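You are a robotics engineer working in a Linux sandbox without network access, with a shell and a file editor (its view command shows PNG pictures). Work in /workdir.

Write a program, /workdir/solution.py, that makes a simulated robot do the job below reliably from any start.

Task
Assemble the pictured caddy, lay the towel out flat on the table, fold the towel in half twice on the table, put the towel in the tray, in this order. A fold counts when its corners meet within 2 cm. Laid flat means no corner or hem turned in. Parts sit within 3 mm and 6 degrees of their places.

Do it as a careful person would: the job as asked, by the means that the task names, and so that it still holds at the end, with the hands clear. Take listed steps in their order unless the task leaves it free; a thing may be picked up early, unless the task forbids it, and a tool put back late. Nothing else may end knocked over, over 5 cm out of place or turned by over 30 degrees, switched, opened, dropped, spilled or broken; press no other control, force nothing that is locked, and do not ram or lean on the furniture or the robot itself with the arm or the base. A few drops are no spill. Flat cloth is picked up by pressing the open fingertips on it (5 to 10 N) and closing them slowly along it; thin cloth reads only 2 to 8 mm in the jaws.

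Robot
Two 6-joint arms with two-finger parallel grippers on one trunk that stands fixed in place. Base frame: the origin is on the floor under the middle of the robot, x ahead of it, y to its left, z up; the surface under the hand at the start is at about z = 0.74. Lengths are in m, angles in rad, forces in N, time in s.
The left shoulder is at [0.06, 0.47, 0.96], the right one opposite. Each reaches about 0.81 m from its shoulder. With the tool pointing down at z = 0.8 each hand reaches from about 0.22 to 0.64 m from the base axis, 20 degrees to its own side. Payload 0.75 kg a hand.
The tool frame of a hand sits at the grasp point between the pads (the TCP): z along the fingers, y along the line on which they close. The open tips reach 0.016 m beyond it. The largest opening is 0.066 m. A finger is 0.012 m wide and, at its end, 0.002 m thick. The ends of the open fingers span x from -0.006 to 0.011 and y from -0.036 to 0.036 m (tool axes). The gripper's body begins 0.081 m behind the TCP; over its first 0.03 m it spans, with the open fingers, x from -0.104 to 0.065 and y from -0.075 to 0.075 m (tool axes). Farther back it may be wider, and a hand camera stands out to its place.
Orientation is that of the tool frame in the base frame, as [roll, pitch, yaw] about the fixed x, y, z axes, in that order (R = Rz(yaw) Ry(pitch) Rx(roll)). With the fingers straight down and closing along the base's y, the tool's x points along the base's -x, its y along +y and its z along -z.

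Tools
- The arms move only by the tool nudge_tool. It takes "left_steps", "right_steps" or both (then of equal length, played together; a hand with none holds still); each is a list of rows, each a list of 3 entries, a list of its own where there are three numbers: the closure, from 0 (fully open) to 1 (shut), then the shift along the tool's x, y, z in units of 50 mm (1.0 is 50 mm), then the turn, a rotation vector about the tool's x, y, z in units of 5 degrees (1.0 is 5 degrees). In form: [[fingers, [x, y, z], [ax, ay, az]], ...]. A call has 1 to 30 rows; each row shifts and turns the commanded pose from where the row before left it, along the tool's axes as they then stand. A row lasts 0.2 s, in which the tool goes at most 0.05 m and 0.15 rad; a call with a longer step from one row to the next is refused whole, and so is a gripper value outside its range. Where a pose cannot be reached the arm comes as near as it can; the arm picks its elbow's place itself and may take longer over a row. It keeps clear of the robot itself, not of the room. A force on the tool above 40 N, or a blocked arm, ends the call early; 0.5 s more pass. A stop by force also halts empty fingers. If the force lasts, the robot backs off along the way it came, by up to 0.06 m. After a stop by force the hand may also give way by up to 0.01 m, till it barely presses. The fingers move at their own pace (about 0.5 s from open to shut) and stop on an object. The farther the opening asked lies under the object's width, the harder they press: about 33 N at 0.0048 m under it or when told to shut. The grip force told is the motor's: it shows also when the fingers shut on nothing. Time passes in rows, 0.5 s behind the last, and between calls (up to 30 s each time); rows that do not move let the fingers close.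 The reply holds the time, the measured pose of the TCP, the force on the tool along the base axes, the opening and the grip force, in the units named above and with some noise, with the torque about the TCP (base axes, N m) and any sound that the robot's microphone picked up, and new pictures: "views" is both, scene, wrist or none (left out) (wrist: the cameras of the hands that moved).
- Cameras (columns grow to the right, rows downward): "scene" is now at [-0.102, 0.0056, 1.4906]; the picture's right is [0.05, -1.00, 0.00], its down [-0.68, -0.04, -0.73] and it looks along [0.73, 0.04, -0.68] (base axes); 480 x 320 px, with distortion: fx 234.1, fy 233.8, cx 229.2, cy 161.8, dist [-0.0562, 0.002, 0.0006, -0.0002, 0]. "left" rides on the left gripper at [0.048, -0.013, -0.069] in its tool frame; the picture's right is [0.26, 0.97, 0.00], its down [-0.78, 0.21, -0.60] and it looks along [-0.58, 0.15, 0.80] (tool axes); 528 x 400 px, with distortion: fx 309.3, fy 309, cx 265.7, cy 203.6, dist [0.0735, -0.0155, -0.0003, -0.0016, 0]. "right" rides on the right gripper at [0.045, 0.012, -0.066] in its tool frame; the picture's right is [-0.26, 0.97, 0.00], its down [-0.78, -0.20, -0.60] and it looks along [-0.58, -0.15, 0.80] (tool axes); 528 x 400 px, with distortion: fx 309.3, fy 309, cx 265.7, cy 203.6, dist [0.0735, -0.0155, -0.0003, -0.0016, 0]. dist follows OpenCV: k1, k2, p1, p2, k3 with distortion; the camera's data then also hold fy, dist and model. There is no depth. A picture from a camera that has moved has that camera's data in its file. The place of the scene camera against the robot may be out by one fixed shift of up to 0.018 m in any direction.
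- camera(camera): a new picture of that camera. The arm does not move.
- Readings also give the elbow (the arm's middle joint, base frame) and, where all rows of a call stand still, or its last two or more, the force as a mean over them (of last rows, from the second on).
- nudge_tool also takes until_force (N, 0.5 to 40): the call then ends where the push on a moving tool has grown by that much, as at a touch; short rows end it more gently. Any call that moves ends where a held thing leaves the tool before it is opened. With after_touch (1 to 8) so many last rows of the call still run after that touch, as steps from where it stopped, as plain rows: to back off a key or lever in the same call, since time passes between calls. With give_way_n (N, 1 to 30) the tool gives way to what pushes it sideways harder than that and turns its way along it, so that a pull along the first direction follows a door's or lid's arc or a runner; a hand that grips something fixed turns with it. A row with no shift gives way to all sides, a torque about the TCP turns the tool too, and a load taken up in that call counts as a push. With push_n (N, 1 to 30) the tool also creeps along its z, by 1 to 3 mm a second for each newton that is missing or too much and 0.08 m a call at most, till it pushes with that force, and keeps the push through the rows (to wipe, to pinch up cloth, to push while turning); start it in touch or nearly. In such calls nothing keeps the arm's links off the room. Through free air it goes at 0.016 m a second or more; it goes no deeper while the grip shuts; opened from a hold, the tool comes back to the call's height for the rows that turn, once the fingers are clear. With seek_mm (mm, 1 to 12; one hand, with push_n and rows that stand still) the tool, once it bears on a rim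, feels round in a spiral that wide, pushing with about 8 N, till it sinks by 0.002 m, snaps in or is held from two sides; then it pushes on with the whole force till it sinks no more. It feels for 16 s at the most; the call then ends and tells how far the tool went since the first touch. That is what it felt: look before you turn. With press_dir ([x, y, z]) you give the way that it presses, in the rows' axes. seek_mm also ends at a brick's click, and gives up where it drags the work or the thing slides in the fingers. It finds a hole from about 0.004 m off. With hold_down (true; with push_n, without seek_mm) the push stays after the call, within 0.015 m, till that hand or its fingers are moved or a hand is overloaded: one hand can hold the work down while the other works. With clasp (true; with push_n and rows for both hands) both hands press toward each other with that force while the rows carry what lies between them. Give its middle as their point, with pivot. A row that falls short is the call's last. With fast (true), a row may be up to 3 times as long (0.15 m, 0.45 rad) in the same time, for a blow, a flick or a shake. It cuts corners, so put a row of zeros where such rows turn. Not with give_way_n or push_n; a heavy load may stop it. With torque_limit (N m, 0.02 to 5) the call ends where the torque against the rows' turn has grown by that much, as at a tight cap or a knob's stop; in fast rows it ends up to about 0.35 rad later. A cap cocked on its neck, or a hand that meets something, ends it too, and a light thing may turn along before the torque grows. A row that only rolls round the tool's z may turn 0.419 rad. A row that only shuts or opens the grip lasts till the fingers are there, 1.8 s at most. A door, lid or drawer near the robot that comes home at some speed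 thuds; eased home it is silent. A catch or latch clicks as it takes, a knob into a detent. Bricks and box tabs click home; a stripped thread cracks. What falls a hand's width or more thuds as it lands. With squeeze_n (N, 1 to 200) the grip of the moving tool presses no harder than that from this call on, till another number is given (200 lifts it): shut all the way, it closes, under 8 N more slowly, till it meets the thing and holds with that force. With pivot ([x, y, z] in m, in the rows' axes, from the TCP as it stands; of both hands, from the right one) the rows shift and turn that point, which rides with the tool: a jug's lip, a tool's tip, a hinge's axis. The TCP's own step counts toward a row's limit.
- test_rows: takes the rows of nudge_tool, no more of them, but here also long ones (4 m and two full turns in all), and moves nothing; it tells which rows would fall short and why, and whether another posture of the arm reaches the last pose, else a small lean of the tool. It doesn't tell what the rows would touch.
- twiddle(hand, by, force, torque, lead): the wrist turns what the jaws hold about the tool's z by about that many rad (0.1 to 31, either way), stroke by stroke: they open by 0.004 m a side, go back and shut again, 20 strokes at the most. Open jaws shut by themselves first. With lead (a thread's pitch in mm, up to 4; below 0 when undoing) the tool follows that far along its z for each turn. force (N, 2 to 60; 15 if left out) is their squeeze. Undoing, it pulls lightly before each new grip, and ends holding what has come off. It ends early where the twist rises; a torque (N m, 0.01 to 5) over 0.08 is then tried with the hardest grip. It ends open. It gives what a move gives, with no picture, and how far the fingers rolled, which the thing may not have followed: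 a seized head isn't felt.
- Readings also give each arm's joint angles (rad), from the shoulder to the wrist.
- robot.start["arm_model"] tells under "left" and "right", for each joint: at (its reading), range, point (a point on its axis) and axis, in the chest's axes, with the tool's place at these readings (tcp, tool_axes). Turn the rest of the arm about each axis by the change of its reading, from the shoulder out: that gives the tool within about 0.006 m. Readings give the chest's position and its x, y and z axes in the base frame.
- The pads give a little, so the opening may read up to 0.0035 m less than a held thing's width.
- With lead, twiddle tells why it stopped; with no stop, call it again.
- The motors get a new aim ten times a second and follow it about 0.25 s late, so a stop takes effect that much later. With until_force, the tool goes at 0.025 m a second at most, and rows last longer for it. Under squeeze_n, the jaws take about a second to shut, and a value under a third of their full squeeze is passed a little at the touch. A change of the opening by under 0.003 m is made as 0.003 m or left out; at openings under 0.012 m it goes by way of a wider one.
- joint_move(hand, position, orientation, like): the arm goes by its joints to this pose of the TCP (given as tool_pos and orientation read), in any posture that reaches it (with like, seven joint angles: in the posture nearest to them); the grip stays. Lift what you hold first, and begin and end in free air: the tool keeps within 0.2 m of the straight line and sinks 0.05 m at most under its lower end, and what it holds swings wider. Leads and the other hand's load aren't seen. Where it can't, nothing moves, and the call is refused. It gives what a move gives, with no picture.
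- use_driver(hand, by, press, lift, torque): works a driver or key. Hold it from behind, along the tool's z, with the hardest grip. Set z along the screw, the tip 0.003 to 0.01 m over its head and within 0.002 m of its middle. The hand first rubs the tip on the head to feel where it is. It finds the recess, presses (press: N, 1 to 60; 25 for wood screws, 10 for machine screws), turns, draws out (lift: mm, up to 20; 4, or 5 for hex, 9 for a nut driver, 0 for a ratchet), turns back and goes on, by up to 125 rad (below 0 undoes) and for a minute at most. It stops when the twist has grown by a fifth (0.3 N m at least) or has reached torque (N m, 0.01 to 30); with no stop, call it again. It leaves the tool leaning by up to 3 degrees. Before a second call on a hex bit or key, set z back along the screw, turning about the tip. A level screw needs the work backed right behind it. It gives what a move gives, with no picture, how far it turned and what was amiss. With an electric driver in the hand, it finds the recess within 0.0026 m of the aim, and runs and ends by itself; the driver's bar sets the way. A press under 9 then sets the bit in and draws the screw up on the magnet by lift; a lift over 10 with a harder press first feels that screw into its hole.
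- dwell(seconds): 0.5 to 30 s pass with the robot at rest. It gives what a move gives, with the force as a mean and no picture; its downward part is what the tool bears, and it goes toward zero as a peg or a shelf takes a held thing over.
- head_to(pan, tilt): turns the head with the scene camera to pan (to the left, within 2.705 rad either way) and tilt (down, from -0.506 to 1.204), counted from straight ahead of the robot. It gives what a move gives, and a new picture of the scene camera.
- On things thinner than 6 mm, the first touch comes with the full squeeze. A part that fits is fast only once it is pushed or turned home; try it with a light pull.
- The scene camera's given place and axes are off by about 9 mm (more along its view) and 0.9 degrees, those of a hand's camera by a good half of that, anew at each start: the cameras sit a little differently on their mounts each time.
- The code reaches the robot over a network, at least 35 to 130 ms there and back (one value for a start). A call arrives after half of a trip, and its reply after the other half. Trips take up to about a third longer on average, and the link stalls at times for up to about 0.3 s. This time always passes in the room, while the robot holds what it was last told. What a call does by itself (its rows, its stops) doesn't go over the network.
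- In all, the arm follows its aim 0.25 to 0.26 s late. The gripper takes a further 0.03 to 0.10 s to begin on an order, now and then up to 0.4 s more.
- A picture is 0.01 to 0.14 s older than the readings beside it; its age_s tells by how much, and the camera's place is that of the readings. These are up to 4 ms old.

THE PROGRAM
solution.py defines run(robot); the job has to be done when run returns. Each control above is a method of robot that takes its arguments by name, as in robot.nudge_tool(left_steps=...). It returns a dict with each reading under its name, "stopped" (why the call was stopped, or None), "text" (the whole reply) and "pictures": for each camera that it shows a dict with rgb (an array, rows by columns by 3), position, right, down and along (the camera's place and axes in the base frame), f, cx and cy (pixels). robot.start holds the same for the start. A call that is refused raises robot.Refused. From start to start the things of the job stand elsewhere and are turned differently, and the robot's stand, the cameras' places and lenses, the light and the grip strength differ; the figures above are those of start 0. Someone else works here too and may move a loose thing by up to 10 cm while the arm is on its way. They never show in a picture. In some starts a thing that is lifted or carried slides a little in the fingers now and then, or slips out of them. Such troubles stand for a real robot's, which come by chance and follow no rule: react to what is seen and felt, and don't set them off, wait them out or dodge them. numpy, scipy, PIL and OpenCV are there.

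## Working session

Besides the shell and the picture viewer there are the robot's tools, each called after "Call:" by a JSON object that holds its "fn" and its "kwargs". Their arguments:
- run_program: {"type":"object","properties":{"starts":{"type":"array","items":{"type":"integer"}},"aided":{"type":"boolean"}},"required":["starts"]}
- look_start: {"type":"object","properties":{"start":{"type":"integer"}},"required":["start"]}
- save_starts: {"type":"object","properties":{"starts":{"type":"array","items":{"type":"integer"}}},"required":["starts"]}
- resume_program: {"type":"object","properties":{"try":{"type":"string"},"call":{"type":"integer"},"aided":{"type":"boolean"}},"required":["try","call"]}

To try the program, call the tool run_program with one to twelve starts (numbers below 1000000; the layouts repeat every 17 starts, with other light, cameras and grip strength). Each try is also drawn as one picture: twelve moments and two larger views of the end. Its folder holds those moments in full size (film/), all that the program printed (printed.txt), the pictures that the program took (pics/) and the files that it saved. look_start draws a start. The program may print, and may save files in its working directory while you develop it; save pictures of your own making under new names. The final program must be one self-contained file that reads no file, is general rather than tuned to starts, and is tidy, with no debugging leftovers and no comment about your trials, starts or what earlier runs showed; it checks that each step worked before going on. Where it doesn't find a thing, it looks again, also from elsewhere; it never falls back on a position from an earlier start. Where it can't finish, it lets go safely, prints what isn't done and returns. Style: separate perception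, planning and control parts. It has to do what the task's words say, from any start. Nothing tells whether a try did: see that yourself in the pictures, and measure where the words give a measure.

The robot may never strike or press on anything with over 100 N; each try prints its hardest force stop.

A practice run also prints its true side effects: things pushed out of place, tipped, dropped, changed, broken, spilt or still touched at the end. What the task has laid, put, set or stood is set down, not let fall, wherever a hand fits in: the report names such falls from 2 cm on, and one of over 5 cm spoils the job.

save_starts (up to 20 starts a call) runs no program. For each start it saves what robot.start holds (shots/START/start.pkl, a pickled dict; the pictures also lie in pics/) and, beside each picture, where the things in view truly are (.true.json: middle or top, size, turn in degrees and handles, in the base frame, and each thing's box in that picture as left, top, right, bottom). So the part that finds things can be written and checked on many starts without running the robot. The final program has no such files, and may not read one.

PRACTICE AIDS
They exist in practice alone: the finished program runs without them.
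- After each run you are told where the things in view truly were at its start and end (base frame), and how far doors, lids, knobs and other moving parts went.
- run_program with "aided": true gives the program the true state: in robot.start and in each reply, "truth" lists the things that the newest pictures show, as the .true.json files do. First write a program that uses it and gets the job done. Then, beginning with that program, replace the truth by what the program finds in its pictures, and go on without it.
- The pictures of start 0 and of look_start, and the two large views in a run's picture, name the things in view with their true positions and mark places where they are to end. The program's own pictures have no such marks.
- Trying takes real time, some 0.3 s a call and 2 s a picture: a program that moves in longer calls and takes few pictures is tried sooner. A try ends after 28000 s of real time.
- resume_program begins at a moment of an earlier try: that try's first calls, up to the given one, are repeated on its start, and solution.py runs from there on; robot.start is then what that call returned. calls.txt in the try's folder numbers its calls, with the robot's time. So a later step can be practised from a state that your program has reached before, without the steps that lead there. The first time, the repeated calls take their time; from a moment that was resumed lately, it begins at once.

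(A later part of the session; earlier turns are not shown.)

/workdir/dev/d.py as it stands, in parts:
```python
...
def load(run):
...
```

```bash
cd /workdir; cat src/54_towel.py; cat dev/wrap.py
```

```text
# ======================================================================================
# The task: the towel
# ======================================================================================

ROUNDS = 12
OFF_CLOTH = 0.006   # how far beyond an edge the outer finger is set down
INSET = 0.017       # how far from its end a hem is pinched
IN_FINGERS = 0.02   # about so much of an edge stands up between the fingers
TILTS = {1: 0.03, 2: 0.1, 4: 0.16}      # by layers: the tilt that brings the outer finger to the table
OPENINGS = {1: 0.03, 2: 0.032, 4: 0.042}
HANG = TOWEL_WIDTH - IN_FINGERS

# The yaws of the left and the right hand on a hem, by the way that their cameras face. A hand is
# slimmer on its camera's side: it can lean farther that way, and come nearer to the other hand.
OUTWARD, RIGHTWARD, LEFTWARD = (-np.pi / 2, np.pi / 2), (np.pi / 2, np.pi / 2), (-np.pi / 2, -np.pi / 2)


def apart(span, facing):
    """How far each hand leans away from the other if their fingers are this near to each other."""
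    lean = float(np.clip(10 * (0.195 - span), 0, 0.55))
    return lean * (facing == LEFTWARD), lean * (facing == RIGHTWARD)


class TowelHands:
    """The ways in which the two hands look at the towel, take it, carry it and let it go."""

    def __init__(self, place):
        self.place, self.rig = place, place.rig
        self.arms = self.left, self.right = place.rig.left, place.rig.right
        self.lane = Lane(place.near_edge, place.left_edge, place.tray)
        self.facing = OUTWARD

    @property
    def span(self):
        return length(self.left.tips - self.right.tips)

    def outline(self):
        return Outline([self.rig.look()], self.lane.chart, self.place.bare)

    def survey(self):
        self.place.rest(*self.arms)
        return self.outline()

    def close_up(self, view, place):
        return Outline([view], Chart(place - 0.12, place + 0.12, 0.001), self.place.bare)

    def look_closely(self, poses):
        """Outlines that some hands see from just behind their poses."""
        motions = [arm.plan().swing(backed_off(arm.model, tool, 0.12), 0.25, opening=OPENING) for arm, tool in poses.items()]
        return [self.close_up(view, fingertips(tool)) for view, tool in zip(self.rig.play(*motions, look=True), poses.values())]

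    def edge_pinch(self, arm, outline, inner, axis, widest, layers=1, **limits):
        """The pose that has the outer finger on the table beside the cloth, for a line through `inner`."""
        options = []
        for cost, way in swerves(axis, widest):
            fingers = outline.border(inner, way) + np.outer([-OFF_CLOTH, OPENINGS[layers] - OFF_CLOTH], heading(way)[:2])
            if self.place.bare(fingers, 0.018).all():
                options.append((cost, fingers.mean(0), way))
        return pinch_pose(arm.model, options, TABLE + 0.0005 * layers, TILTS[layers], OPENINGS[layers] / 2 + 0.008, **limits)

    def tip_pinch(self, arm, tip, outline):
        return self.edge_pinch(arm, outline, tip.inside(0.024), tip.inward, 1.5)

    def can_take(self, arm, tip, outline):
        with contextlib.suppress(Failure):
            return self.tip_pinch(arm, tip, outline) is not None
        return False

    def take_tip(self, arm, tip, outline):
        """Pinches up a tip of the towel."""
        for _ in range(3):
            outline, = self.look_closely({arm: self.tip_pinch(arm, tip, outline)})
            tip = outline.tip_toward(tip.inward + np.pi, tip.place, 0.05)
            pinch(self.rig, {arm: self.tip_pinch(arm, tip, outline)}, OPENINGS[1])
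            if arm.holds:
                return
        raise Failure("a tip of the towel could not be pinched up")

    def take_side(self, outline, corners, layers=1, facing=OUTWARD):
        """Pinches up the near side of the towel at its left and right corner. Returns where these lay."""
        yaw = bearing(corners[0] - corners[1]) - np.pi / 2
        inward = {self.left: yaw - np.pi / 2, self.right: yaw + np.pi / 2}
        corners, outlines = dict(zip(self.arms, corners)), dict.fromkeys(self.arms, outline)
        self.facing, yaws = facing, dict(zip(self.arms, yaw + np.array(facing)))
        leans = dict(zip(self.arms, apart(length(corners[self.left] - corners[self.right]) - 2 * INSET, facing)))

        def grasp(arm):
            inset = INSET + 0.008 * (layers == 2 and arm is self.right)
            inner = corners[arm] + (INSET * heading(yaw) + inset * heading(inward[arm]))[:2]
            return self.edge_pinch(arm, outlines[arm], inner, yaw, 0.6, layers, like=yaws[arm], least_lean=leans[arm] or -0.75)

        for _ in range(3):
            arms = [arm for arm in self.arms if not arm.holds]
            outlines.update(zip(arms, self.look_closely({arm: grasp(arm) for arm in arms})))
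            for arm in arms:
                corners[arm] = outlines[arm].corner(corners[arm], yaw + np.pi, inward[arm] + np.pi)
            pinch(self.rig, {arm: grasp(arm) for arm in arms}, OPENINGS[layers])
            if self.left.holds and self.right.holds:
                return np.array(list(corners.values()))
        raise Failure("a side of the towel could not be pinched up")

    def along(self, stations, middle, span):
        """Places for both hands at stations (ahead, height) of the lane."""
        return [[self.lane.at(ahead, middle + side * span / 2, height) for side in (1, -1)] for ahead, height in stations]

    def carry_both(self, pairs, speed=0.15, landing=False, **options):
        """Carries a hem through pairs of places for the left and the right hand. For a landing,
        the fingertips end level."""
        routes, rotations = dict(zip(self.arms, zip(*pairs))), {}
        for arm, facing, lean in zip(self.arms, self.facing, apart(self.span, self.facing)):
            yaws = [bearing(a - b) - np.pi / 2 + facing for a, b in pairs]
            rotations[arm] = [pointing_down(yaw, lean, yaw) for yaw in yaws]
            if landing:
                end = routes[arm][-1]
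                ways = [(cost, end, way) for cost, way in swerves(yaws[-1] + np.pi / 2, 0.7)]
                rotations[arm][-1] = pinch_pose(arm.model, ways, end[2], like=yaws[-1], least_lean=lean or -0.75)[:3, :3]
        return carry(self.rig, routes, speed, rotations, **options)

    def farthest(self, across, height):
        """How far ahead in the lane the right hand gets."""
        rotation = pointing_down(self.lane.yaw + np.pi / 2)
        for ahead in np.arange(0.34, 0.1, -0.005):
            joints = reaching(self.right.model, self.lane.at(ahead, across, height), rotation)
            if joints is not None and stretch(joints) < 0.593:
                return ahead
        return 0.1

    def let_go(self):
        """Lowers whatever the hands hold onto the free table and takes them away."""
        holding = [arm for arm in self.arms if arm.holds and arm.tips[2] > TABLE + 0.05]
        with contextlib.suppress(Failure):
            if len(holding) == 2:
                self.carry_both(self.along([(0.08, 0.4), (0.2, 0.04)], 0.2, min(self.span, 0.4)))
            elif holding:
                arm, (ahead, across) = holding[0], (0.3, 0.24) if self.left.holds else (0.15, 0.1)
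                route = [point(arm.tips, TABLE + 0.45), self.lane.at(0.13, across, 0.5), self.lane.at(ahead, across, 0.04)]
                carry(self.rig, {arm: route})
        low = [arm for arm in self.arms if arm.opening < OPENING or arm.tips[2] < TABLE + 0.1]
        if low:
            release(self.rig, low, OPENING)
        self.place.rest(*self.arms)


class Spreading(TowelHands):
    """Takes the towel from a heap to lying flat, with a long hem near the robot."""

    def free_corner(self, outline):
        """The tip of the heap that looks most like a corner of the towel, and the outline that shows it."""
        middle = point(outline.contour.mean(0), TABLE)
        views = [self.rig.look()] + self.place.survey(self.left, [middle], middle + [-0.1, -0.05, 0.36],
                                                      middle + [0.03, 0.08, 0.42], 2)
        outline = Outline(views, self.lane.chart, self.place.bare)
        tips = sorted(outline.tips(0.04, 2.6), key=lambda tip: abs(tip.angle - np.pi / 2) + 150 * tip.roughness
                      - 6 * length(tip.place - middle[:2]))
        for tip in tips:
            if self.can_take(self.left, tip, outline):
                return tip, outline
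        raise Failure("the towel shows no tip to take it by")

    def trail(self):
        """Hangs the towel from the left hand and trails it over the table, till its tail lies where
        the right hand can take it. Returns the tail, and the outline that shows it."""
        arm, lane, way = self.left, self.lane, heading(0.25)
        start, run = lane.at(-0.01, 0.03), 0.37
        for _ in range(4):
            carry(self.rig, {arm: [arm.tips + 0.12 * UP]}, 0.2, {arm: [arm.tool[:3, :3]]})
            hanging = arm.plan().reach(start + 0.57 * UP, pointing_down(bearing(way) - np.pi / 2))
            self.rig.play(arm.plan().swing(hanging, 0.25).wait(2))
            carry(self.rig, {arm: [start + ahead * way + height * UP for ahead, height in ((0.05, 0.55), (0.21, 0.43), (run, 0.36))]})
            outline = self.outline()
            tail = outline.tip_toward(bearing(-way))
            if self.hangs_short(tail) or self.can_take(self.right, tail, outline):
                return tail, outline
            miss = [0.08, 0.05] - lane.local(tail.place)
            start, run = start + np.clip(miss[1], -0.04, 0.06) * heading(lane.yaw + np.pi / 2), run + np.clip(miss[0], -0.04, 0.06)
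        raise Failure("the towel's tail did not come within reach")

    def hangs_short(self, tail):
        """The tail of a hanging towel is a corner, and it lies far off only if the hand holds one too."""
        return length(tail.place - self.left.tips[:2]) < 0.22

    def take_diagonal(self, tip, outline):
        """Takes one corner with the left hand and the opposite one with the right."""
        for _ in range(3):
            self.take_tip(self.left, tip, outline)
            tip, outline = self.trail()
            if not self.hangs_short(tip):
                return self.take_tip(self.right, tip, outline)
            carry(self.rig, {self.left: [self.lane.at(0.4, 0.24, 0.03)]})
            release(self.rig, [self.left])
        raise Failure("no corner of the towel was caught")

    def lay_diagonal(self, middle):
        """Lays the towel down doubled along its diagonal, so that its other two corners lie out as
        peaks. Returns the peak of the upper layer, and the outline that shows it."""
        lane, span = self.lane, 0.49
        far = min(0.28, self.farthest(middle - span / 2, 0.09) - 0.03)
        self.carry_both(self.along([(0.12, 0.3), (0.0, 0.31), (0.1, 0.25), (far - 0.07, 0.17), (far, 0.09)], middle, span))
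        outline = self.outline()
        peaks = [tip for tip in outline.tips(0.045) if np.cos(tip.inward) > 0.5
                 and (np.abs(lane.local(tip.place) - [0.0, middle]) < [far - 0.1, 0.2]).all()]
        peaks = sorted(sorted(peaks, key=lambda tip: tip.place[0])[:2], key=lambda tip: -tip.place[1])
        if not peaks:
            raise Failure("the towel did not open along its diagonal")
        return peaks[0 if len(peaks) == 1 or uppermost_peak(outline, *peaks) else 1], outline

    def take_long_hem(self):
        """From the diagonal to a long hem: the hand that is nearer to the upper peak lets go and
        takes that. Returns how far the hands may then part."""
        self.facing = OUTWARD
        self.carry_both([[self.lane.at(0.2, 0.33, 0.4), self.lane.at(0.06, -0.02, 0.26)]], 0.2)
        middle = np.clip(0.25 - self.lane.frame[1, 3], 0.15, 0.2)
        for shift in (0.0, 0.04):
            peak, outline = self.lay_diagonal(middle - shift)
            arm, other = sorted(self.arms, key=lambda arm: length(arm.tips[:2] - peak.place))
            if self.can_take(arm, peak, outline):
                ahead, across = self.lane.local(arm.tips)
                carry(self.rig, {arm: [self.lane.at(ahead - 0.04, np.clip(across, 0.0, 0.41), 0.03)]})
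                release(self.rig, [arm])
                self.take_tip(arm, peak, outline)
                return min(0.42, length(arm.tips - other.tips) + 0.02)
        raise Failure("the towel's upper peak did not come within reach")

    def turn_hem_in(self, span):
        """Lays the towel, held by a long hem, so that its free hem lies near the robot."""
        middle = TOWEL_LENGTH / 2
        far = min(0.26, self.farthest(middle - span / 2, 0.05))
        above = self.along([(0.12, HANG + 0.06)], middle, span)[0]
        self.carry_both([[point(arm.tips + 0.3 * (place - arm.tips), TABLE + 0.17) for arm, place in zip(self.arms, above)],
                         above] + self.along([(0.04, HANG + 0.06)], middle, span), 0.2)
        self.carry_both(self.along([(0.05, HANG + 0.01), (0.13, 0.25), (far, 0.14), (far, 0.05)], middle, span))
        release(self.rig, self.arms)

    def fling_flat(self, span):
        """Swings the hanging towel out, lands its free hem far away and draws it flat toward the robot."""
        middle, height = TOWEL_LENGTH / 2, HANG + 0.035
        far = min(0.33, self.farthest(middle - span / 2, height))
        self.carry_both(self.along([(0.11, 0.16), (far - 0.19, height)], middle, span), 0.2)
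        self.carry_both(self.along([(far - 0.19, height), (far, height), (far, height - 0.01), (far - 0.04, 0.27), (0.19, 0.15)],
                                   middle, span), rows=(4, 2, 1, 1, 3), fast=True)
        self.carry_both(self.along([(0.08, 0.035), (0.055, 0.005)], middle, span), 0.12, landing=True)
        release(self.rig, self.arms)

    def lay_flat(self):
        """Works on the towel till it lies flat; returns its sheet."""
        relaid = 0
        for _ in range(ROUNDS):
            try:
                outline = self.survey()
                if lies_as(sheet := Sheet(outline), TOWEL_LENGTH, TOWEL_WIDTH):
                    return sheet
                corners = np.array([outline.tip_toward(self.lane.yaw + side * 2.4).place for side in (1, -1)])
                hem = length(corners[0] - corners[1])
                if outline.area < 0.45 * TOWEL_LENGTH * TOWEL_WIDTH or not 0.37 < hem < 0.5 or relaid == 4:
                    relaid = 0
                    self.take_diagonal(*self.free_corner(outline))
                    self.turn_hem_in(self.take_long_hem())
                    continue
                relaid += 1
                self.take_side(outline, corners)
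                if hem > TOWEL_LENGTH - 0.03:
                    self.fling_flat(self.span - 0.003)
                else:
                    self.turn_hem_in(self.span)
            except Failure as failure:
                report(failure)
                self.let_go()
        raise Failure("the towel could not be laid flat")


def report(failure):
    print("trying again:", failure)


def lies_as(sheet, across, ahead):
    """Whether the sheet is a neat rectangle of this size."""
    return (np.abs(sheet.sides - [across, ahead] * 2).max() < 0.022 and sheet.flaw < 0.018
            and all(abs(tip.angle - np.pi / 2) < 0.45 and tip.bluntness < 0.008 for tip in sheet.tips))


class Folding(TowelHands):
    """Folds the flat towel twice and puts it in the tray."""

    def draw_in(self, half, middle, span):
        """Lifts the held side till the far one has come within the right hand's reach. Returns how
        far ahead the far side then lies."""
        limit = self.farthest(middle - span / 2, 0.007) + IN_FINGERS
        far = min(0.035 + half, limit - 0.015)
        hands, lift = far - half - 0.02, 1.4 * half - 0.024
        self.carry_both(self.along([(hands, 0.4 * lift)], middle, span))
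        for _ in range(3):
            self.carry_both(self.along([(hands, lift), (hands, half - 0.04)], middle, span))
            edge = self.outline().edge(self.lane.at(far, middle), self.lane.yaw, span / 2, 0.07)
            found = self.lane.local(crossing(edge, (self.lane.at(0, middle - span / 2)[:2], heading(self.lane.yaw)[:2])))[0]
            if found < limit:
                return found
            lift += found - far
        raise Failure("the towel's far side did not come within reach")

    def fold(self, sheet, layers):
        """Lays the near side on the far one."""
        half = (TOWEL_WIDTH if layers == 1 else TOWEL_LENGTH) / 2
        corners = self.take_side(sheet.outline, sheet.corners[:2], layers, OUTWARD if layers == 1 else RIGHTWARD)
        tips = np.array([arm.tips[:2] for arm in self.arms])
        insets = (tips - corners) @ heading(sheet.yaw + np.pi / 2)[:2]
        middle, span = self.lane.local(tips.mean(0))[1], self.span - 0.002
        far = self.draw_in(half, middle, span)
        views = [self.rig.look()]
        self.carry_both(self.along([(far - 0.12, 0.075)], middle, span), 0.12)
        guesses = np.array(self.along([(far, 0)], middle, sheet.sides[2])[0])[:, :2]
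        goals = Outline(views + [self.rig.look()], self.lane.chart, self.place.bare).far_corners(guesses, self.lane.yaw)
        across = unit(goals[0] - goals[1])
        ahead = np.array([across[1], -across[0]])
        goals += np.outer(insets, across) - (IN_FINGERS + 0.004) * ahead
        self.carry_both([[point(goal - back * ahead, TABLE + height) for goal in goals]
                         for back, height in ((0.025, 0.035), (0.0, 0.004 + 0.003 * layers))], 0.1, landing=True)
        release(self.rig, self.arms)

    def turn_round(self, sheet, spots, angle, goal):
        """Turns the towel on the table by a quarter turn, with the hands pressed on two spots of it
        (counted from its middle). The right hand goes straight to its goal."""
        start = point(sheet.corners.mean(0), TABLE) + rot_z(sheet.yaw) @ point(spots[1], 0)
        lever = point(np.subtract(*spots), 0)
        shares, near = np.linspace(0, 1, 25), length(lever) < 0.2
        rights = [start + share * (goal - start) + 0.004 * UP for share in shares]
        yaws = sheet.yaw + shares * (self.lane.yaw + angle - sheet.yaw)
        drag(self.rig, {self.left: [right + rot_z(yaw) @ lever for right, yaw in zip(rights, yaws)], self.right: rights},
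             {self.left: pointing_down(1.3 if near else -0.6), self.right: pointing_down(1.3, 0.5 * near, 1.3)})

    def turn_strip(self, sheet):
        """Turns the once folded towel lengthwise. The left hand presses as near to its end as it
        can follow, and the towel ends as far left as the right hand can fold it."""
        border = next((across for across in np.arange(0.12, 0.01, -0.01) if self.farthest(across + INSET, 0.007) > 0.255), 0.01)
        goal, rotation = self.lane.at(0.07, border + 0.047), pointing_down(-0.6)
        for lever in np.arange(0.38, 0.25, -0.005):
            joints = reaching(self.left.model, goal + rot_z(self.lane.yaw) @ [lever, 0.035, 0], rotation)
            if joints is not None and stretch(joints) < 0.594:
                break
        self.turn_round(sheet, ([0.0, lever - 0.19], [0.035, -0.19]), -np.pi / 2, goal)

    def turn_packet(self, sheet):
        across = max(0.01, -self.lane.frame[1, 3])
        self.turn_round(sheet, ([0.09, 0.0], [-0.09, 0.0]), np.pi / 2, self.lane.at(0.135, across + 0.035))

    def put_in_tray(self, sheet):
        """Lifts the right side of the folded towel and draws it over the tray's left rim, as far
        as the left arm reaches."""
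        tray = self.place.tray.pose()
        self.take_side(sheet.outline, sheet.corners[1:3], 4, LEFTWARD)
        span = self.span - 0.002

        def beside(y, height):
            return np.array([apply(tray, [side * span / 2 - 0.015, y, height]) for side in (-1, 1)])

        rotation = pointing_down(self.place.tray.yaw)
        for end in np.arange(IN_FINGERS - TOWEL_WIDTH / 4, 0.1, 0.005):
            joints = reaching(self.left.model, beside(end, 0.02)[0], rotation)
            if joints is not None and stretch(joints) < 0.595:
                break
        start = np.array([point(arm.tips, TABLE + 0.075) for arm in self.arms])
        self.carry_both([start, beside(0.125, 0.1), beside((0.11 + end) / 2, 0.07), beside(end + 0.01, 0.04), beside(end, 0.02)], 0.1)
        release(self.rig, self.arms, 0.022)
import pickle, time, traceback, os
np.set_printoptions(precision=4,suppress=True,linewidth=200)
def note(*a):
    with open('notes.txt','a') as f: print(*a,file=f)
class Log:
    def __init__(s,robot):
        s.r=robot; s.Refused=robot.Refused; s.start=robot.start; s.n=0; s.truth={}; s.f=open('log.pkl','wb'); s.put('start',{},robot.start)
    def put(s,n,k,r):
        pickle.dump((n,k,r),s.f); s.f.flush()
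        for t in r.get('truth',[]): s.truth[t['name']]=t
    def __getattr__(s,n):
        def f(**k):
            t=time.time(); r=getattr(s.r,n)(**k); r['wall']=time.time()-t; s.n+=1; s.put(n,k,r)
            if r.get('stopped'): note('  stop #',s.n,r['stopped'][:70])
            return r
        return f
def guarded(fn):
    def run(robot):
        cv2.setNumThreads(1); t=time.time()
        try: fn(Log(robot))
        except Exception as e: note(traceback.format_exc()); print('EXC',repr(e)[:100])
        note('wall',round(time.time()-t),'cpu',round(time.process_time()))
    return run
def unknowns_of(rig): return rig.left.model.unknowns+rig.right.model.unknowns+[rig.camera.mount]
def save_state(w,key):
    rig=w.rig; pickle.dump(([u.value for u in unknowns_of(rig)],[b.pose() for b in (w.tray,w.near_edge,w.left_edge)],w.toMine,rig.camera.seat,rig.camera.wood),open(key,'wb'))
def load_state(w,key):
    rig=w.rig; vals,poses,w.toMine,rig.camera.seat,rig.camera.wood=pickle.load(open(key,'rb'))
    for u,v in zip(unknowns_of(rig),vals): u.value[:]=v
    w.tray,w.near_edge,w.left_edge=[Body(s,p) for s,p in zip((TRAY,TABLE_EDGE,TABLE_EDGE),poses)]
def setup(robot,fresh=False):
    global W
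    num=os.getcwd().split('start')[-1]; key='/workdir/dev/cache/h%s.pkl'%num; k0='/workdir/dev/cache/start_%s.pkl'%num; now=robot.start
    if now['t']>0: robot.start=pickle.load(open(k0,'rb'))
    else: pickle.dump(now,open(k0,'wb'))
    rig=Rig(robot); W=w=Workplace(rig); rig.reading.update(now); w.number=int(num)
    for a in (rig.left,rig.right): a.opening=0. if a.read('gripper_force')>3 or a.width<.001 else min(a.width+.0003,OPENING)
    if os.path.exists(key) and not fresh:
        if now['t']==0: rig.aim_head(); w.rest(rig.left,rig.right)
        load_state(w,key)
    else:
        w.calibrate(); note('cal',[round(b.support,2) for b in (w.tray,w.near_edge,w.left_edge)])
        R=rot_z(w.near_edge.yaw-np.pi); w.toMine=np.eye(4); t=robot.truth.get('tray') or robot.truth.get('towel tray')
        if t: w.toMine=pose(R,w.tray.place-R@point(t.get('centre') or t['top'],TABLE))
        save_state(w,key)
    return rig,w
def corners(w,tag='',look=True):
    if 'towel' not in w.rig.robot.truth: return note(tag,'#',w.rig.robot.n)
    if look: w.rig.look()
    t=w.rig.robot.truth['towel']; c=apply(w.toMine,t['own_corners'])
    note(tag,'#',w.rig.robot.n,'t',round(w.rig.reading['t']),((c-[0,0,TABLE])*1000).round().astype(int).tolist(),'open',t.get('lies_open'),'top',t['top_z'])
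    return c
def after(owner,name,fn):
    old=owner[name] if isinstance(owner,dict) else getattr(owner,name)
    def new(*a,**k):
        r=old(*a,**k); fn(r,*a,**k); return r
    if isinstance(owner,dict): owner[name]=new
    else: setattr(owner,name,new)
mm=lambda x:np.round(np.array(x)*1000).astype(int).tolist()
```

View /workdir/start0/pics/000_scene.png

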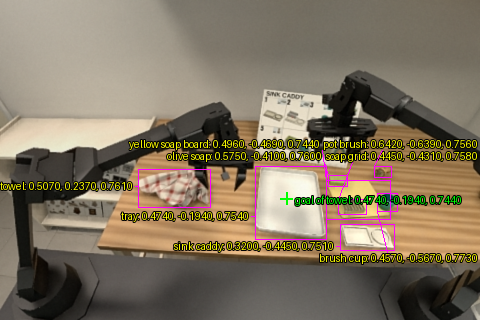

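```bash
cd /workdir; cat dev/t8.py; python dev/t8.py; ls shots/0 shots/0/pics; cat shots/0/pics/*scene.true.json | python -c "
import json,sys
d=json.load(sys.stdin)
for t in (d if isinstance(d,list) else d.get('things',d)): print(json.dumps(t)[:900])"
```

```text
from d import *
for s in range(17):
    T=json.load(open(glob.glob(f'/workdir/shots/{s}/pics/*scene.true.json')[0])); T=T if isinstance(T,list) else T.get('things',T)
    T={t['name']:t for t in T}; tr=T.get('tray') or dict(T['towel tray'],centre=T['towel tray']['top']); tb=T['table']
    P=apply(pose(rot_z(np.radians(tr['yaw']+90)),point(tr['centre'],TABLE)),outline(.155,.12,0,.02))
    c=tb['top_centre'] if 'top_centre' in tb else [v for k,v in tb.items() if isinstance(v,list) and len(v)==3][0]; xn=c[0]-min(tb['size'][:2])/2-.01; yl=c[1]+max(tb['size'][:2])/2+.01; y0=P[:,1].max()
    print(s,'xn',round(xn,3),'yl',round(yl,3),'ytray',round(y0,3),'tray',np.round(tr['centre'][:2],2),round(tr['yaw']+90),'traynear',round(P[:,0].min()-xn,3),'reach far',round(np.hypot(xn+.35-.06,y0+.045+.47),3),'mid',round(np.hypot(xn+.12-.06,y0+.04+.47),3),'L->tray',round(np.hypot(tr['centre'][0]-.1-.06,tr['centre'][1]-.47),2))
print(tb)
0 xn 0.245 yl 0.485 ytray -0.061 tray [ 0.47 -0.19] -6 traynear 0.064 reach far 0.702 mid 0.543 L->tray 0.73
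1 xn 0.295 yl 0.535 ytray 0.003 tray [ 0.54 -0.14] 13 traynear 0.073 reach far 0.781 mid 0.624 L->tray 0.72
2 xn 0.245 yl 0.485 ytray -0.065 tray [ 0.42 -0.19] 1 traynear 0.023 reach far 0.699 mid 0.54 L->tray 0.71
3 xn 0.245 yl 0.585 ytray 0.065 tray [ 0.47 -0.09] -16 traynear 0.047 reach far 0.789 mid 0.651 L->tray 0.64
4 xn 0.245 yl 0.585 ytray 0.054 tray [ 0.43 -0.08] 7 traynear 0.02 reach far 0.781 mid 0.641 L->tray 0.61
5 xn 0.295 yl 0.435 ytray -0.114 tray [ 0.54 -0.26] -10 traynear 0.075 reach far 0.709 mid 0.532 L->tray 0.82
6 xn 0.245 yl 0.485 ytray -0.088 tray [ 0.47 -0.21] -1 traynear 0.07 reach far 0.685 mid 0.521 L->tray 0.75
7 xn 0.295 yl 0.485 ytray -0.075 tray [ 0.52 -0.2 ] -3 traynear 0.063 reach far 0.732 mid 0.561 L->tray 0.76
8 xn 0.245 yl 0.535 ytray 0.002 tray [ 0.48 -0.14] 10 traynear 0.061 reach far 0.744 mid 0.596 L->tray 0.69
9 xn 0.245 yl 0.535 ytray 0.007 tray [ 0.45 -0.14] 12 traynear 0.036 reach far 0.747 mid 0.6 L->tray 0.68
10 xn 0.295 yl 0.535 ytray -0.056 tray [ 0.53 -0.18] -1 traynear 0.08 reach far 0.744 mid 0.577 L->tray 0.75
11 xn 0.245 yl 0.485 ytray -0.065 tray [ 0.46 -0.19] 2 traynear 0.055 reach far 0.699 mid 0.539 L->tray 0.72
12 xn 0.245 yl 0.585 ytray 0.003 tray [ 0.44 -0.12] -1 traynear 0.038 reach far 0.745 mid 0.597 L->tray 0.65
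13 xn 0.245 yl 0.485 ytray -0.089 tray [ 0.46 -0.22] -3 traynear 0.06 reach far 0.684 mid 0.52 L->tray 0.75
14 xn 0.295 yl 0.535 ytray -0.037 tray [ 0.57 -0.16] 0 traynear 0.116 reach far 0.755 mid 0.591 L->tray 0.75
15 xn 0.245 yl 0.385 ytray -0.16 tray [ 0.5 -0.3] -8 traynear 0.09 reach far 0.642 mid 0.464 L->tray 0.84
16 xn 0.295 yl 0.435 ytray -0.132 tray [ 0.5  -0.27] -7 traynear 0.037 reach far 0.699 mid 0.518 L->tray 0.81
{'name': 'table', 'top': [0.695, -0.46, 0.74], 'size': [1.77, 0.78], 'yaw': 90.0}
shots/0:
pics
start.pkl

shots/0/pics:
000_left.json
000_left.png
000_left.true.json
000_right.json
000_right.png
000_right.true.json
000_scene.json
000_scene.png
000_scene.true.json
{"name": "sink caddy", "centre": [0.32, -0.445, 0.751], "size": [0.164, 0.076, 0.022], "yaw": -92.0, "tilt": 0, "foot_top_z": [0.74, 0.762], "box": [340, 224, 394, 250]}
{"name": "soap grid", "centre": [0.445, -0.431, 0.758], "size": [0.08, 0.056, 0.02], "yaw": -84.0, "tilt": 0, "foot_top_z": [0.748, 0.768], "box": [338, 199, 366, 214]}
{"name": "brush cup", "centre": [0.457, -0.567, 0.773], "size": [0.052, 0.052, 0.05], "yaw": 96.0, "tilt": 0, "foot_top_z": [0.748, 0.798], "box": [377, 193, 397, 211]}
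{"name": "olive soap", "centre": [0.575, -0.41, 0.76], "size": [0.068, 0.044, 0.024], "yaw": -93.0, "tilt": 0, "foot_top_z": [0.748, 0.772], "box": [328, 175, 347, 186]}
{"name": "pot brush", "centre": [0.642, -0.639, 0.756], "size": [0.038, 0.038, 0.084], "yaw": 52.0, "tilt": 96, "foot_top_z": [0.729, 0.784], "box": [374, 166, 391, 177]}
{"name": "towel", "centre": [0.507, 0.237, 0.761], "corners": [[0.476, 0.389, 0.766], [0.433, 0.115, 0.752], [0.549, 0.145, 0.741], [0.538, 0.428, 0.75]], "top_z": 0.818, "own_corners": [[0.552, 0.225, 0.741], [0.433, 0.115, 0.752], [0.53, 0.194, 0.797], [0.53, 0.418, 0.741]], "lies_open": 0.25, "box": [138, 169, 210, 207]}
{"name": "table", "top": [0.645, -0.41, 0.74], "size": [1.77, 0.78], "yaw": 90.0}
{"name": "towel tray", "top": [0.474, -0.194, 0.744], "size": [0.234, 0.304], "yaw": -96.0}
{"name": "tray", "centre": [0.474, -0.194, 0.754], "size": [0.24, 0.31, 0.028], "yaw": -96.0, "tilt": 0, "foot_top_z": [0.74, 0.768], "box": [255, 166, 326, 239]}
{"name": "yellow soap board", "centre": [0.496, -0.469, 0.744], "size": [0.19, 0.18, 0.008], "yaw": -84.0, "tilt": 0, "foot_top_z": [0.74, 0.748], "box": [326, 180, 390, 219]}
```

```bash
cd /workdir; cat dev/d.py dev/build.py dev/sub.py dev/n.sh dev/ex.py; cat dev/exp/cal1.py; ls runs
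```

```text
from lib import *
import pickle,glob,json,time,os,sys
from mont import mont
np.set_printoptions(precision=3,suppress=True,linewidth=200)
def readlog(run):
    p=glob.glob(f'/workdir/runs/{run}*/log.pkl') if not os.path.isdir(f'/workdir/runs/{run}') else [f'/workdir/runs/{run}/log.pkl']
    f=open(p[0],'rb'); L=[]
    while True:
        try: L.append(pickle.load(f))
        except Exception: break
    return L[0] if isinstance(L[0],list) else L
class Rb: pass
def load(run):
    L=readlog(run); r=Rb(); r.start=L[0][2]; num=glob.glob(f'/workdir/runs/{run}*')[0].split('start')[-1]; k0=f'/workdir/dev/cache/start_{num}.pkl'
    if r.start['t']>0: r.start=pickle.load(open(k0 if os.path.exists(k0) else f'/workdir/shots/{num}/start.pkl','rb'))
    rig=Rig(r); w=rig.w=Workplace(rig)
    if os.path.exists(f'/workdir/dev/cache/h{num}.pkl') and int(run[:3])>19:
        vals,poses,w.toMine,rig.camera.seat,rig.camera.wood=pickle.load(open(f'/workdir/dev/cache/h{num}.pkl','rb'))
    else: vals,poses,w.toMine=pickle.load(open(f'/workdir/dev/cache/{num}.pkl','rb'))
    for u,v in zip(rig.left.model.unknowns+rig.right.model.unknowns+[rig.camera.mount],vals): u.value[:]=v
    w.tray,w.near_edge,w.left_edge=[Body(s,p) for s,p in zip((TRAY,TABLE_EDGE,TABLE_EDGE),poses)]
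    V={'scene':[],'left':[],'right':[]}; T={}
    for i,(n,k,rep) in enumerate(L):
        rig.reading.update(rep); T={**T,**{t['name']:t for t in rep.get('truth',[])}}
        for c,p in rep.get('pictures',{}).items():
            v=View(rig.camera,p) if c=='scene' else getattr(rig,c).view(p); v.call=i; v.truth=T; V[c].append(v)
    return rig,V,T
def bgr(v,sc=1,mask=False):
    im=np.ascontiguousarray(v.rgb[...,::-1]).copy()
    if mask: im[~v.clear]=im[~v.clear]//2+np.uint8([70,0,0])
    return cv2.resize(im,None,fx=sc,fy=sc,interpolation=cv2.INTER_CUBIC)
def dots(im,uv,col=(0,0,255),sc=1,r=1.):
    for u in uv:
        if abs(u).max()<3000: cv2.circle(im,tuple(np.round(((u+.5)*sc-.5)*16).astype(int)),int(r*16),col,-1,cv2.LINE_AA,4)
    return im
def show(v,matches,sc=1,mask=True):
    im=bgr(v,sc,mask)
    for e in matches:
        if e.view is v and len(e.points):
            ok=(abs(e.residuals())<1.3)&(e.weights>0); uv=v.camera.project(apply(e.relative(),e.points))
            dots(im,uv[ok],(0,200,0),sc); dots(im,uv[~ok],(0,0,255),sc)
    return im
def tpose(t,off=0):
    return pose(rot_z(np.radians(t['yaw'])+off),point(t['centre'],t['foot_top_z'][0]))
def crop(v,P,half,sc):
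    u=v.project(np.array(P,float)); M=np.float32([[sc,0,(half-u[0]+.5)*sc-.5],[0,sc,(half-u[1]+.5)*sc-.5]])
    return cv2.warpAffine(bgr(v),M,(int(2*half*sc),)*2,flags=cv2.INTER_CUBIC),lambda uv:uv@M[:,:2].T+M[:,2]
def bestviews(views,P,n,r=.03):
    sc=[]
    for v in views:
        uv=v.project(np.array(P)+circle(r,0)); sc.append(lookup(v.clear,uv).mean()**4/length(v.eye()-P))
    return [views[i] for i in np.argsort(sc)[::-1][:n]]
class Replay:
    class Refused(Exception): pass
    def __init__(s,run): s.L=readlog(run); s.start=s.L[0][2]; s.i=0; s.n=0; s.truth={t['name']:t for r in s.L for t in r[2].get('truth',[])}
    def __getattr__(s,n):
        def f(**k):
            s.i+=1
            assert s.L[s.i][0]==n,(s.i,n,s.L[s.i][0])
            while n=='nudge_tool' and 'views' in k and not s.L[s.i][2].get('pictures'): s.i+=1
            return s.L[s.i][2]
        return f

def topview(views,chart,z=.742):
    return np.uint8(np.dstack([chart.merge(views,[v.smooth[...,c] for v in views],z)[0] for c in (2,1,0)]))
def flip(im): return np.ascontiguousarray(im[::-1,::-1])
def drawtips(o,views,sc=1,truth=None,tips=None):
    im=cv2.resize(topview(views,o.chart),None,fx=sc,fy=sc); c=o.chart.cells
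    dots(im,c(o.contour[o.sure])[::3],(0,255,0),sc,.6); dots(im,c(o.contour[~o.sure])[::3],(255,0,0),sc,.6)
    for t in (o.tips() if tips is None else tips): dots(im,c([t.inside(d) for d in (0,.004,.008,.012)]),(0,0,0),sc,1.5)
    if truth is not None: dots(im,c(truth),(255,0,255),sc,2)
    return flip(im)
def tile(ims,cols,name='a'):
    H=max(i.shape[0] for i in ims); W=max(i.shape[1] for i in ims); ims=[np.pad(i,((0,H-i.shape[0]+2),(0,W-i.shape[1]+2),(0,0))) for i in ims]
    ims+=[0*ims[0]]*(-len(ims)%cols); cv2.imwrite(f'/workdir/view/{name}.png',np.vstack([np.hstack(ims[i:i+cols]) for i in range(0,len(ims),cols)]))
# build.py final  -> solution.py from src/ ; build.py NAME -> library + dev/exp/NAME.py (dev wrapper)
import sys,glob
src=[open(f).read().strip('\n') for f in sorted(glob.glob('/workdir/src/*.py'))]
lib='\n\n\n'.join(src)+'\n'
open('/workdir/dev/lib.py','w').write(lib)
if len(sys.argv)>1:
    if sys.argv[1]=='final': open('/workdir/solution.py','w').write(lib)
    else:
        open('/workdir/solution.py','w').write(lib+'\n\n'+open('/workdir/dev/wrap.py').read()+'\n'+open('/workdir/dev/tw.py').read()+'\n'+open('/workdir/dev/ex.py').read()+'\n'+open(f'/workdir/dev/exp/{sys.argv[1]}.py').read())
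def sub(f,a,b,n=1):
    f='/workdir/'+f; s=open(f).read(); assert s.count(a)>=1,(f,a); open(f,'w').write(s.replace(a,b) if n==0 else s.replace(a,b,n))
def cut(f,a,b,new):
    "replaces from the start of a up to (not including) b; b=None: to the end"
    f='/workdir/'+f; s=open(f).read(); i=s.index(a); j=len(s) if b is None else s.index(b,i+1); open(f,'w').write(s[:i]+new+s[j:])
#!/bin/bash
# n.sh RUN [grep pattern]: compact notes
for d in /workdir/runs/$1*; do echo "== $(basename $d)"; grep -v -E '^(Traceback|  File|    |$)' $d/notes.txt | grep -E "${2:-.}" | sed -e 's/0\././g; s/, /,/g; s/corners//; s/  */ /g' | cut -c1-${3:-170}; done
def tc(w): w.rig.look(); return apply(w.toMine,w.rig.robot.truth['towel']['own_corners'])
def slide(rig,moves,z,press=0,speed=.04):
    ms=[]; P={}
    for a,(p,q,ax) in moves.items():
        P[a]=T=pinch_pose(a.model,[(cost,p,way) for cost,way in swerves(ax,1.2)],TABLE+z)
        ms.append(a.plan().goto(shifted(T,.04*UP),opening=0.0).line(T,.05).wait(1,press=press).wait(1))
    rig.play(*ms)
    note('   down',[(mm(a.tips-[0,0,TABLE]),float(a.read('mean force')[2])) for a in moves])
    rig.play(*[a.plan().line(shifted(P[a],point(q-p,0)),speed) for a,(p,q,ax) in moves.items()])
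    note('   end',[(mm(a.tips-[0,0,TABLE]),float(a.read('ft_force')[2])) for a in moves])
    rig.play(*[a.plan().wait(1,press=0).shift(.06*UP,opening=.03) for a in moves])
def peek(a,target,off,roll=None):
    for r in ([roll] if roll is not None else [0,.5,-.5,1,-1,1.5,-1.5,2,-2]):
        T=gaze(a.camera.pose(),target+off,target,r)
        if comfortable(a.model.solve(T)): return a.rig.play(a.plan().goto(T,opening=a.opening and OPENING),look=True)[0]
    note('no peek')
@guarded
def run(robot):
    rig=Rig(robot); L,R=rig.left,rig.right
    rig.play(*[a.plan().swing(resting_posture(a.side)) for a in (L,R)])
    sv=rig.look(); tray=spot_tray([sv]); near,left=spot_table_edges([sv]); c=tray.place
    note('tray',c,tray.yaw,robot.truth['tray'],near.place,left.place)
    for a in (L,R):
        eye=a.look().stated
        if a is L:
            tg=[c+[0,.03,0],np.array([near.place[0]+.03,left.place[1]-.05,TABLE]),c+[-.08,.08,0],c+[0,.06,0]]; lo,hi=(.22,c[1]+.05,.99),(.6,.45,1.2)
        else:
            tg=[c,np.array([.4,c[1]-.25,TABLE]),c+[-.08,-.08,0],np.array([.45,c[1]-.2,TABLE])]; lo,hi=(.22,c[1]-.45,.99),(.6,c[1]+.05,1.2)
        for q in shortest_tour(a.joints,survey_postures(a.model,eye,tg,lo,hi,12)):
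            rig.play(a.plan().swing(q),look=True); note(a.side,q.round(2),((a.joints-q)*1000).round(1),(separation(a.tool,a.model.tool(q))[0]*1000).__round__(1))
        rig.play(a.plan().swing(resting_posture(a.side)))
    rig.look()
002_start0
003_start0
004_start5
005_start0
006_start0
006_start1
006_start15
006_start4
007_start0
007_start10
007_start18
007_start8
008_start0
008_start13
008_start3
008_start8
009_start0
009_start13
009_start3
009_start8
010_start0
010_start8
011_start1
011_start10
011_start11
011_start12
011_start2
011_start4
011_start5
011_start6
011_start7
011_start9
012_start0
012_start1
012_start2
012_start3
012_start4
012_start8
013_start0
013_start1
013_start2
013_start3
013_start4
013_start8
014_start0
015_start2
016_start0
017_start0
018_start0
019_start0
020_start0
020_start1
020_start16
020_start2
020_start3
020_start4
020_start5
020_start8
021_start8
022_start8
023_start8
024_start8
025_start0
025_start1
025_start16
025_start2
025_start3
025_start4
025_start5
025_start8
026_start0
026_start1
026_start16
026_start2
026_start3
026_start4
026_start5
026_start8
027_start1
028_start1
029_start1
030_start1
031_start1
032_start1
```

```bash
cd /workdir/dev; cat > t21.py <<'E'
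from d import *
for s in range(17):
    T=json.load(open(glob.glob(f'/workdir/shots/{s}/pics/*scene.true.json')[0])); T=T if isinstance(T,list) else T.get('things',T)
    T={t['name']:t for t in T}
    out=[]
    for n in ('sink caddy','yellow soap board','soap grid','brush cup','olive soap','pot brush'):
        t=T.get(n)
        if not t:
            t=next((x for c in ('right','left') for x in json.load(open(f'/workdir/shots/{s}/pics/000_{c}.true.json')) if x['name']==n),None)
        out.append('%s %s y%d t%d'%(n.split()[-1][:4],np.round(np.array(t['centre'])*1000).astype(int).tolist(),t['yaw'],t['tilt']) if t else n+'?')
    print(s,' | '.join(out).replace(', ',','))
E
python t21.py; ls ../runs/007_start0/pics | head -60; cat mont.py
```

```text
0 cadd [320,-445,751] y-92 t0 | boar [496,-469,744] y-84 t0 | grid [445,-431,758] y-84 t0 | cup [457,-567,773] y96 t0 | soap [575,-410,760] y-93 t0 | brus [642,-639,756] y52 t96
1 cadd [382,-482,751] y73 t0 | boar [556,-445,744] y-93 t0 | grid [548,-432,758] y-6 t0 | cup [506,-500,773] y-93 t0 | soap [642,-377,760] y99 t0 | brus [578,-516,790] y177 t0
2 cadd [326,-555,751] y109 t0 | boar [505,-465,744] y-90 t0 | grid [405,-396,754] y16 t9 | cup [578,-541,773] y-121 t0 | soap [581,-392,760] y-74 t0 | brus [642,-472,776] y-90 t63
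3 cadd [319,-424,751] y-62 t0 | boar [505,-365,744] y-90 t0 | grid [440,-306,758] y89 t0 | cup [454,-474,770] y-71 t14 | soap [566,-333,760] y-179 t0 | brus [552,-405,790] y113 t0
000_left.json
000_left.png
000_right.json
000_right.png
000_scene.json
000_scene.png
003_left.json
003_left.png
003_right.json
003_right.png
004_left.json
004_left.png
004_right.json
004_right.png
006_left.json
006_left.png
006_right.json
006_right.png
007_left.json
007_left.png
007_right.json
007_right.png
008_left.json
008_left.png
008_right.json
008_right.png
009_left.json
009_left.png
009_right.json
009_right.png
016_right.json
016_right.png
023_right.json
023_right.png
030_right.json
030_right.png
037_right.json
037_right.png
044_right.json
044_right.png
052_right.json
052_right.png
059_right.json
059_right.png
065_right.json
065_right.png
068_right.json
068_right.png
070_right.json
070_right.png
072_right.json
072_right.png
075_right.json
075_right.png
077_right.json
077_right.png
079_right.json
079_right.png
082_right.json
082_right.png
import sys, cv2, numpy as np, os
def mont(files, out, cols=3, scale=1.0, labels=None):
    ims=[cv2.imread(f) if isinstance(f,str) else f for f in files]
    H=max(i.shape[0] for i in ims); W=max(i.shape[1] for i in ims)
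    o=[]
    for k,(f,im) in enumerate(zip(files,ims)):
        c=np.zeros((H,W,3),np.uint8); c[:im.shape[0],:im.shape[1]]=im if im.ndim==3 else im[...,None]
        c=cv2.resize(c,None,fx=scale,fy=scale,interpolation=cv2.INTER_CUBIC if scale>1 else cv2.INTER_AREA)
        lab=labels[k] if labels else (os.path.basename(f)[:-4] if isinstance(f,str) else str(k))
        cv2.putText(c,lab,(3,14),0,0.5,(255,0,255),1); o.append(c)
    while len(o)%cols: o.append(np.zeros_like(o[0]))
    cv2.imwrite(out,np.vstack([np.hstack(o[i:i+cols]) for i in range(0,len(o),cols)]))
if __name__=='__main__':
    mont(sys.argv[4:],sys.argv[1],int(sys.argv[2]),float(sys.argv[3]))Traceback (most recent call last):
  File "/workdir/dev/t21.py", line 9, in <module>
    t=next((x for c in ('right','left') for x in json.load(open(f'/workdir/shots/{s}/pics/000_{c}.true.json')) if x['name']==n),None)
  File "/workdir/dev/t21.py", line 9, in <genexpr>
    t=next((x for c in ('right','left') for x in json.load(open(f'/workdir/shots/{s}/pics/000_{c}.true.json')) if x['name']==n),None)
                                                                                                                  ~^^^^^^^^
TypeError: string indices must be integers, not 'str'
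```

```bash
cd /workdir/dev; cat > t21.py <<'E'
from d import *
def things(s):
    T={}
    for c in ('left','right','scene'):
        d=json.load(open(glob.glob(f'/workdir/shots/{s}/pics/*{c}.true.json')[0])); d=d if isinstance(d,list) else d.get('things',d)
        T.update({t['name']:t for t in d})
    return T
if __name__=='__main__':
  for s in range(17):
    T=things(s)
    out=[]
    for n in ('sink caddy','yellow soap board','soap grid','brush cup','olive soap','pot brush'):
        t=T.get(n)
        out.append('%s %s y%d t%d'%(n.split()[-1][:4],np.round(np.array(t['centre'])*1000).astype(int).tolist(),t['yaw'],t['tilt']) if t else n+'?')
    print(s,'|'.join(out).replace(', ',','))
E
python t21.py; cd ../runs/007_start0/pics; python ../../../dev/mont.py /workdir/view/a.png 3 1 016_right.png 023_right.png 030_right.png 037_right.png 044_right.png 052_right.png 059_right.png 065_right.png 068_right.png
```

```text
0 cadd [320,-445,751] y-92 t0|boar [496,-469,744] y-84 t0|grid [445,-431,758] y-84 t0|cup [457,-567,773] y96 t0|soap [575,-410,760] y-93 t0|brus [642,-639,756] y52 t96
1 cadd [382,-482,751] y73 t0|boar [556,-445,744] y-93 t0|grid [548,-432,758] y-6 t0|cup [506,-500,773] y-93 t0|soap [642,-377,760] y99 t0|brus [578,-516,790] y177 t0
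2 cadd [326,-555,751] y109 t0|boar [505,-465,744] y-90 t0|grid [405,-396,754] y16 t9|cup [578,-541,773] y-121 t0|soap [581,-392,760] y-74 t0|brus [642,-472,776] y-90 t63
3 cadd [319,-424,751] y-62 t0|boar [505,-365,744] y-90 t0|grid [440,-306,758] y89 t0|cup [454,-474,770] y-71 t14|soap [566,-333,760] y-179 t0|brus [552,-405,790] y113 t0
4 cadd [333,-363,751] y102 t0|yellow soap board?|grid [458,-322,758] y-90 t0|cup [450,-456,773] y-23 t0|soap [586,-308,760] y-123 t0|brus [528,-546,756] y-11 t96
5 cadd [362,-569,751] y-94 t0|yellow soap board?|grid [485,-484,758] y105 t0|cup [550,-600,773] y82 t0|soap [629,-461,760] y-120 t0|brus [632,-548,790] y50 t0
6 cadd [317,-466,751] y-81 t0|boar [513,-478,744] y-92 t0|grid [451,-403,758] y10 t0|cup [429,-564,773] y-163 t0|soap [596,-431,760] y-149 t0|brus [595,-518,790] y-54 t0
7 cadd [379,-559,751] y-87 t0|boar [555,-465,744] y-90 t0|grid [501,-402,758] y-77 t0|cup [481,-574,770] y-91 t14|soap [652,-455,759] y-107 t13|brus [503,-492,790] y-51 t0
8 cadd [325,-493,751] y-61 t0|boar [509,-424,744] y-91 t0|grid [505,-400,758] y-91 t0|cup [461,-481,773] y-91 t0|soap [598,-413,760] y-176 t0|brus [555,-483,790] y-91 t0
9 cadd [329,-448,751] y-96 t0|boar [504,-422,744] y-95 t0|grid [435,-399,758] y-9 t0|cup [477,-501,773] y-177 t0|soap [591,-353,760] y151 t0|brus [684,-427,756] y66 t96
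10 cadd [361,-500,751] y-94 t0|boar [577,-421,744] y-95 t0|grid [534,-374,758] y-95 t0|cup [526,-475,773] y-95 t0|soap [652,-403,760] y-71 t0|brus [596,-495,790] y159 t0
11 cadd [330,-482,751] y-113 t0|boar [505,-465,744] y-90 t0|grid [493,-434,758] y21 t0|cup [445,-548,773] y9 t0|soap [601,-382,759] y-8 t11|brus [686,-560,756] y-93 t96
12 cadd [310,-445,751] y106 t0|boar [510,-368,744] y-89 t0|grid [542,-313,758] y-140 t0|cup [491,-441,773] y-171 t0|soap [423,-414,760] y-89 t0|brus [691,-468,757] y112 t97
13 cadd [332,-456,751] y-70 t0|boar [505,-465,744] y-90 t0|grid [473,-431,758] y79 t0|cup [527,-546,773] y-25 t0|soap [582,-452,760] y143 t0|brus [685,-537,756] y92 t96
14 cadd [358,-392,751] y-94 t0|boar [555,-415,744] y-90 t0|grid [501,-366,758] y76 t0|cup [479,-520,771] y132 t17|soap [632,-340,760] y146 t0|brus [572,-473,790] y18 t0
15 cadd [328,-628,751] y-84 t0|boar [516,-579,744] y-93 t0|grid [471,-533,758] y-93 t0|cup [521,-626,773] y86 t0|soap [569,-514,760] y24 t0|brus [597,-631,790] y121 t0
16 cadd [383,-537,751] y-97 t0|boar [560,-532,744] y-84 t0|grid [535,-481,758] y36 t0|cup [552,-614,773] y35 t0|soap [654,-515,759] y-35 t11|brus [640,-608,790] y-25 t0
```

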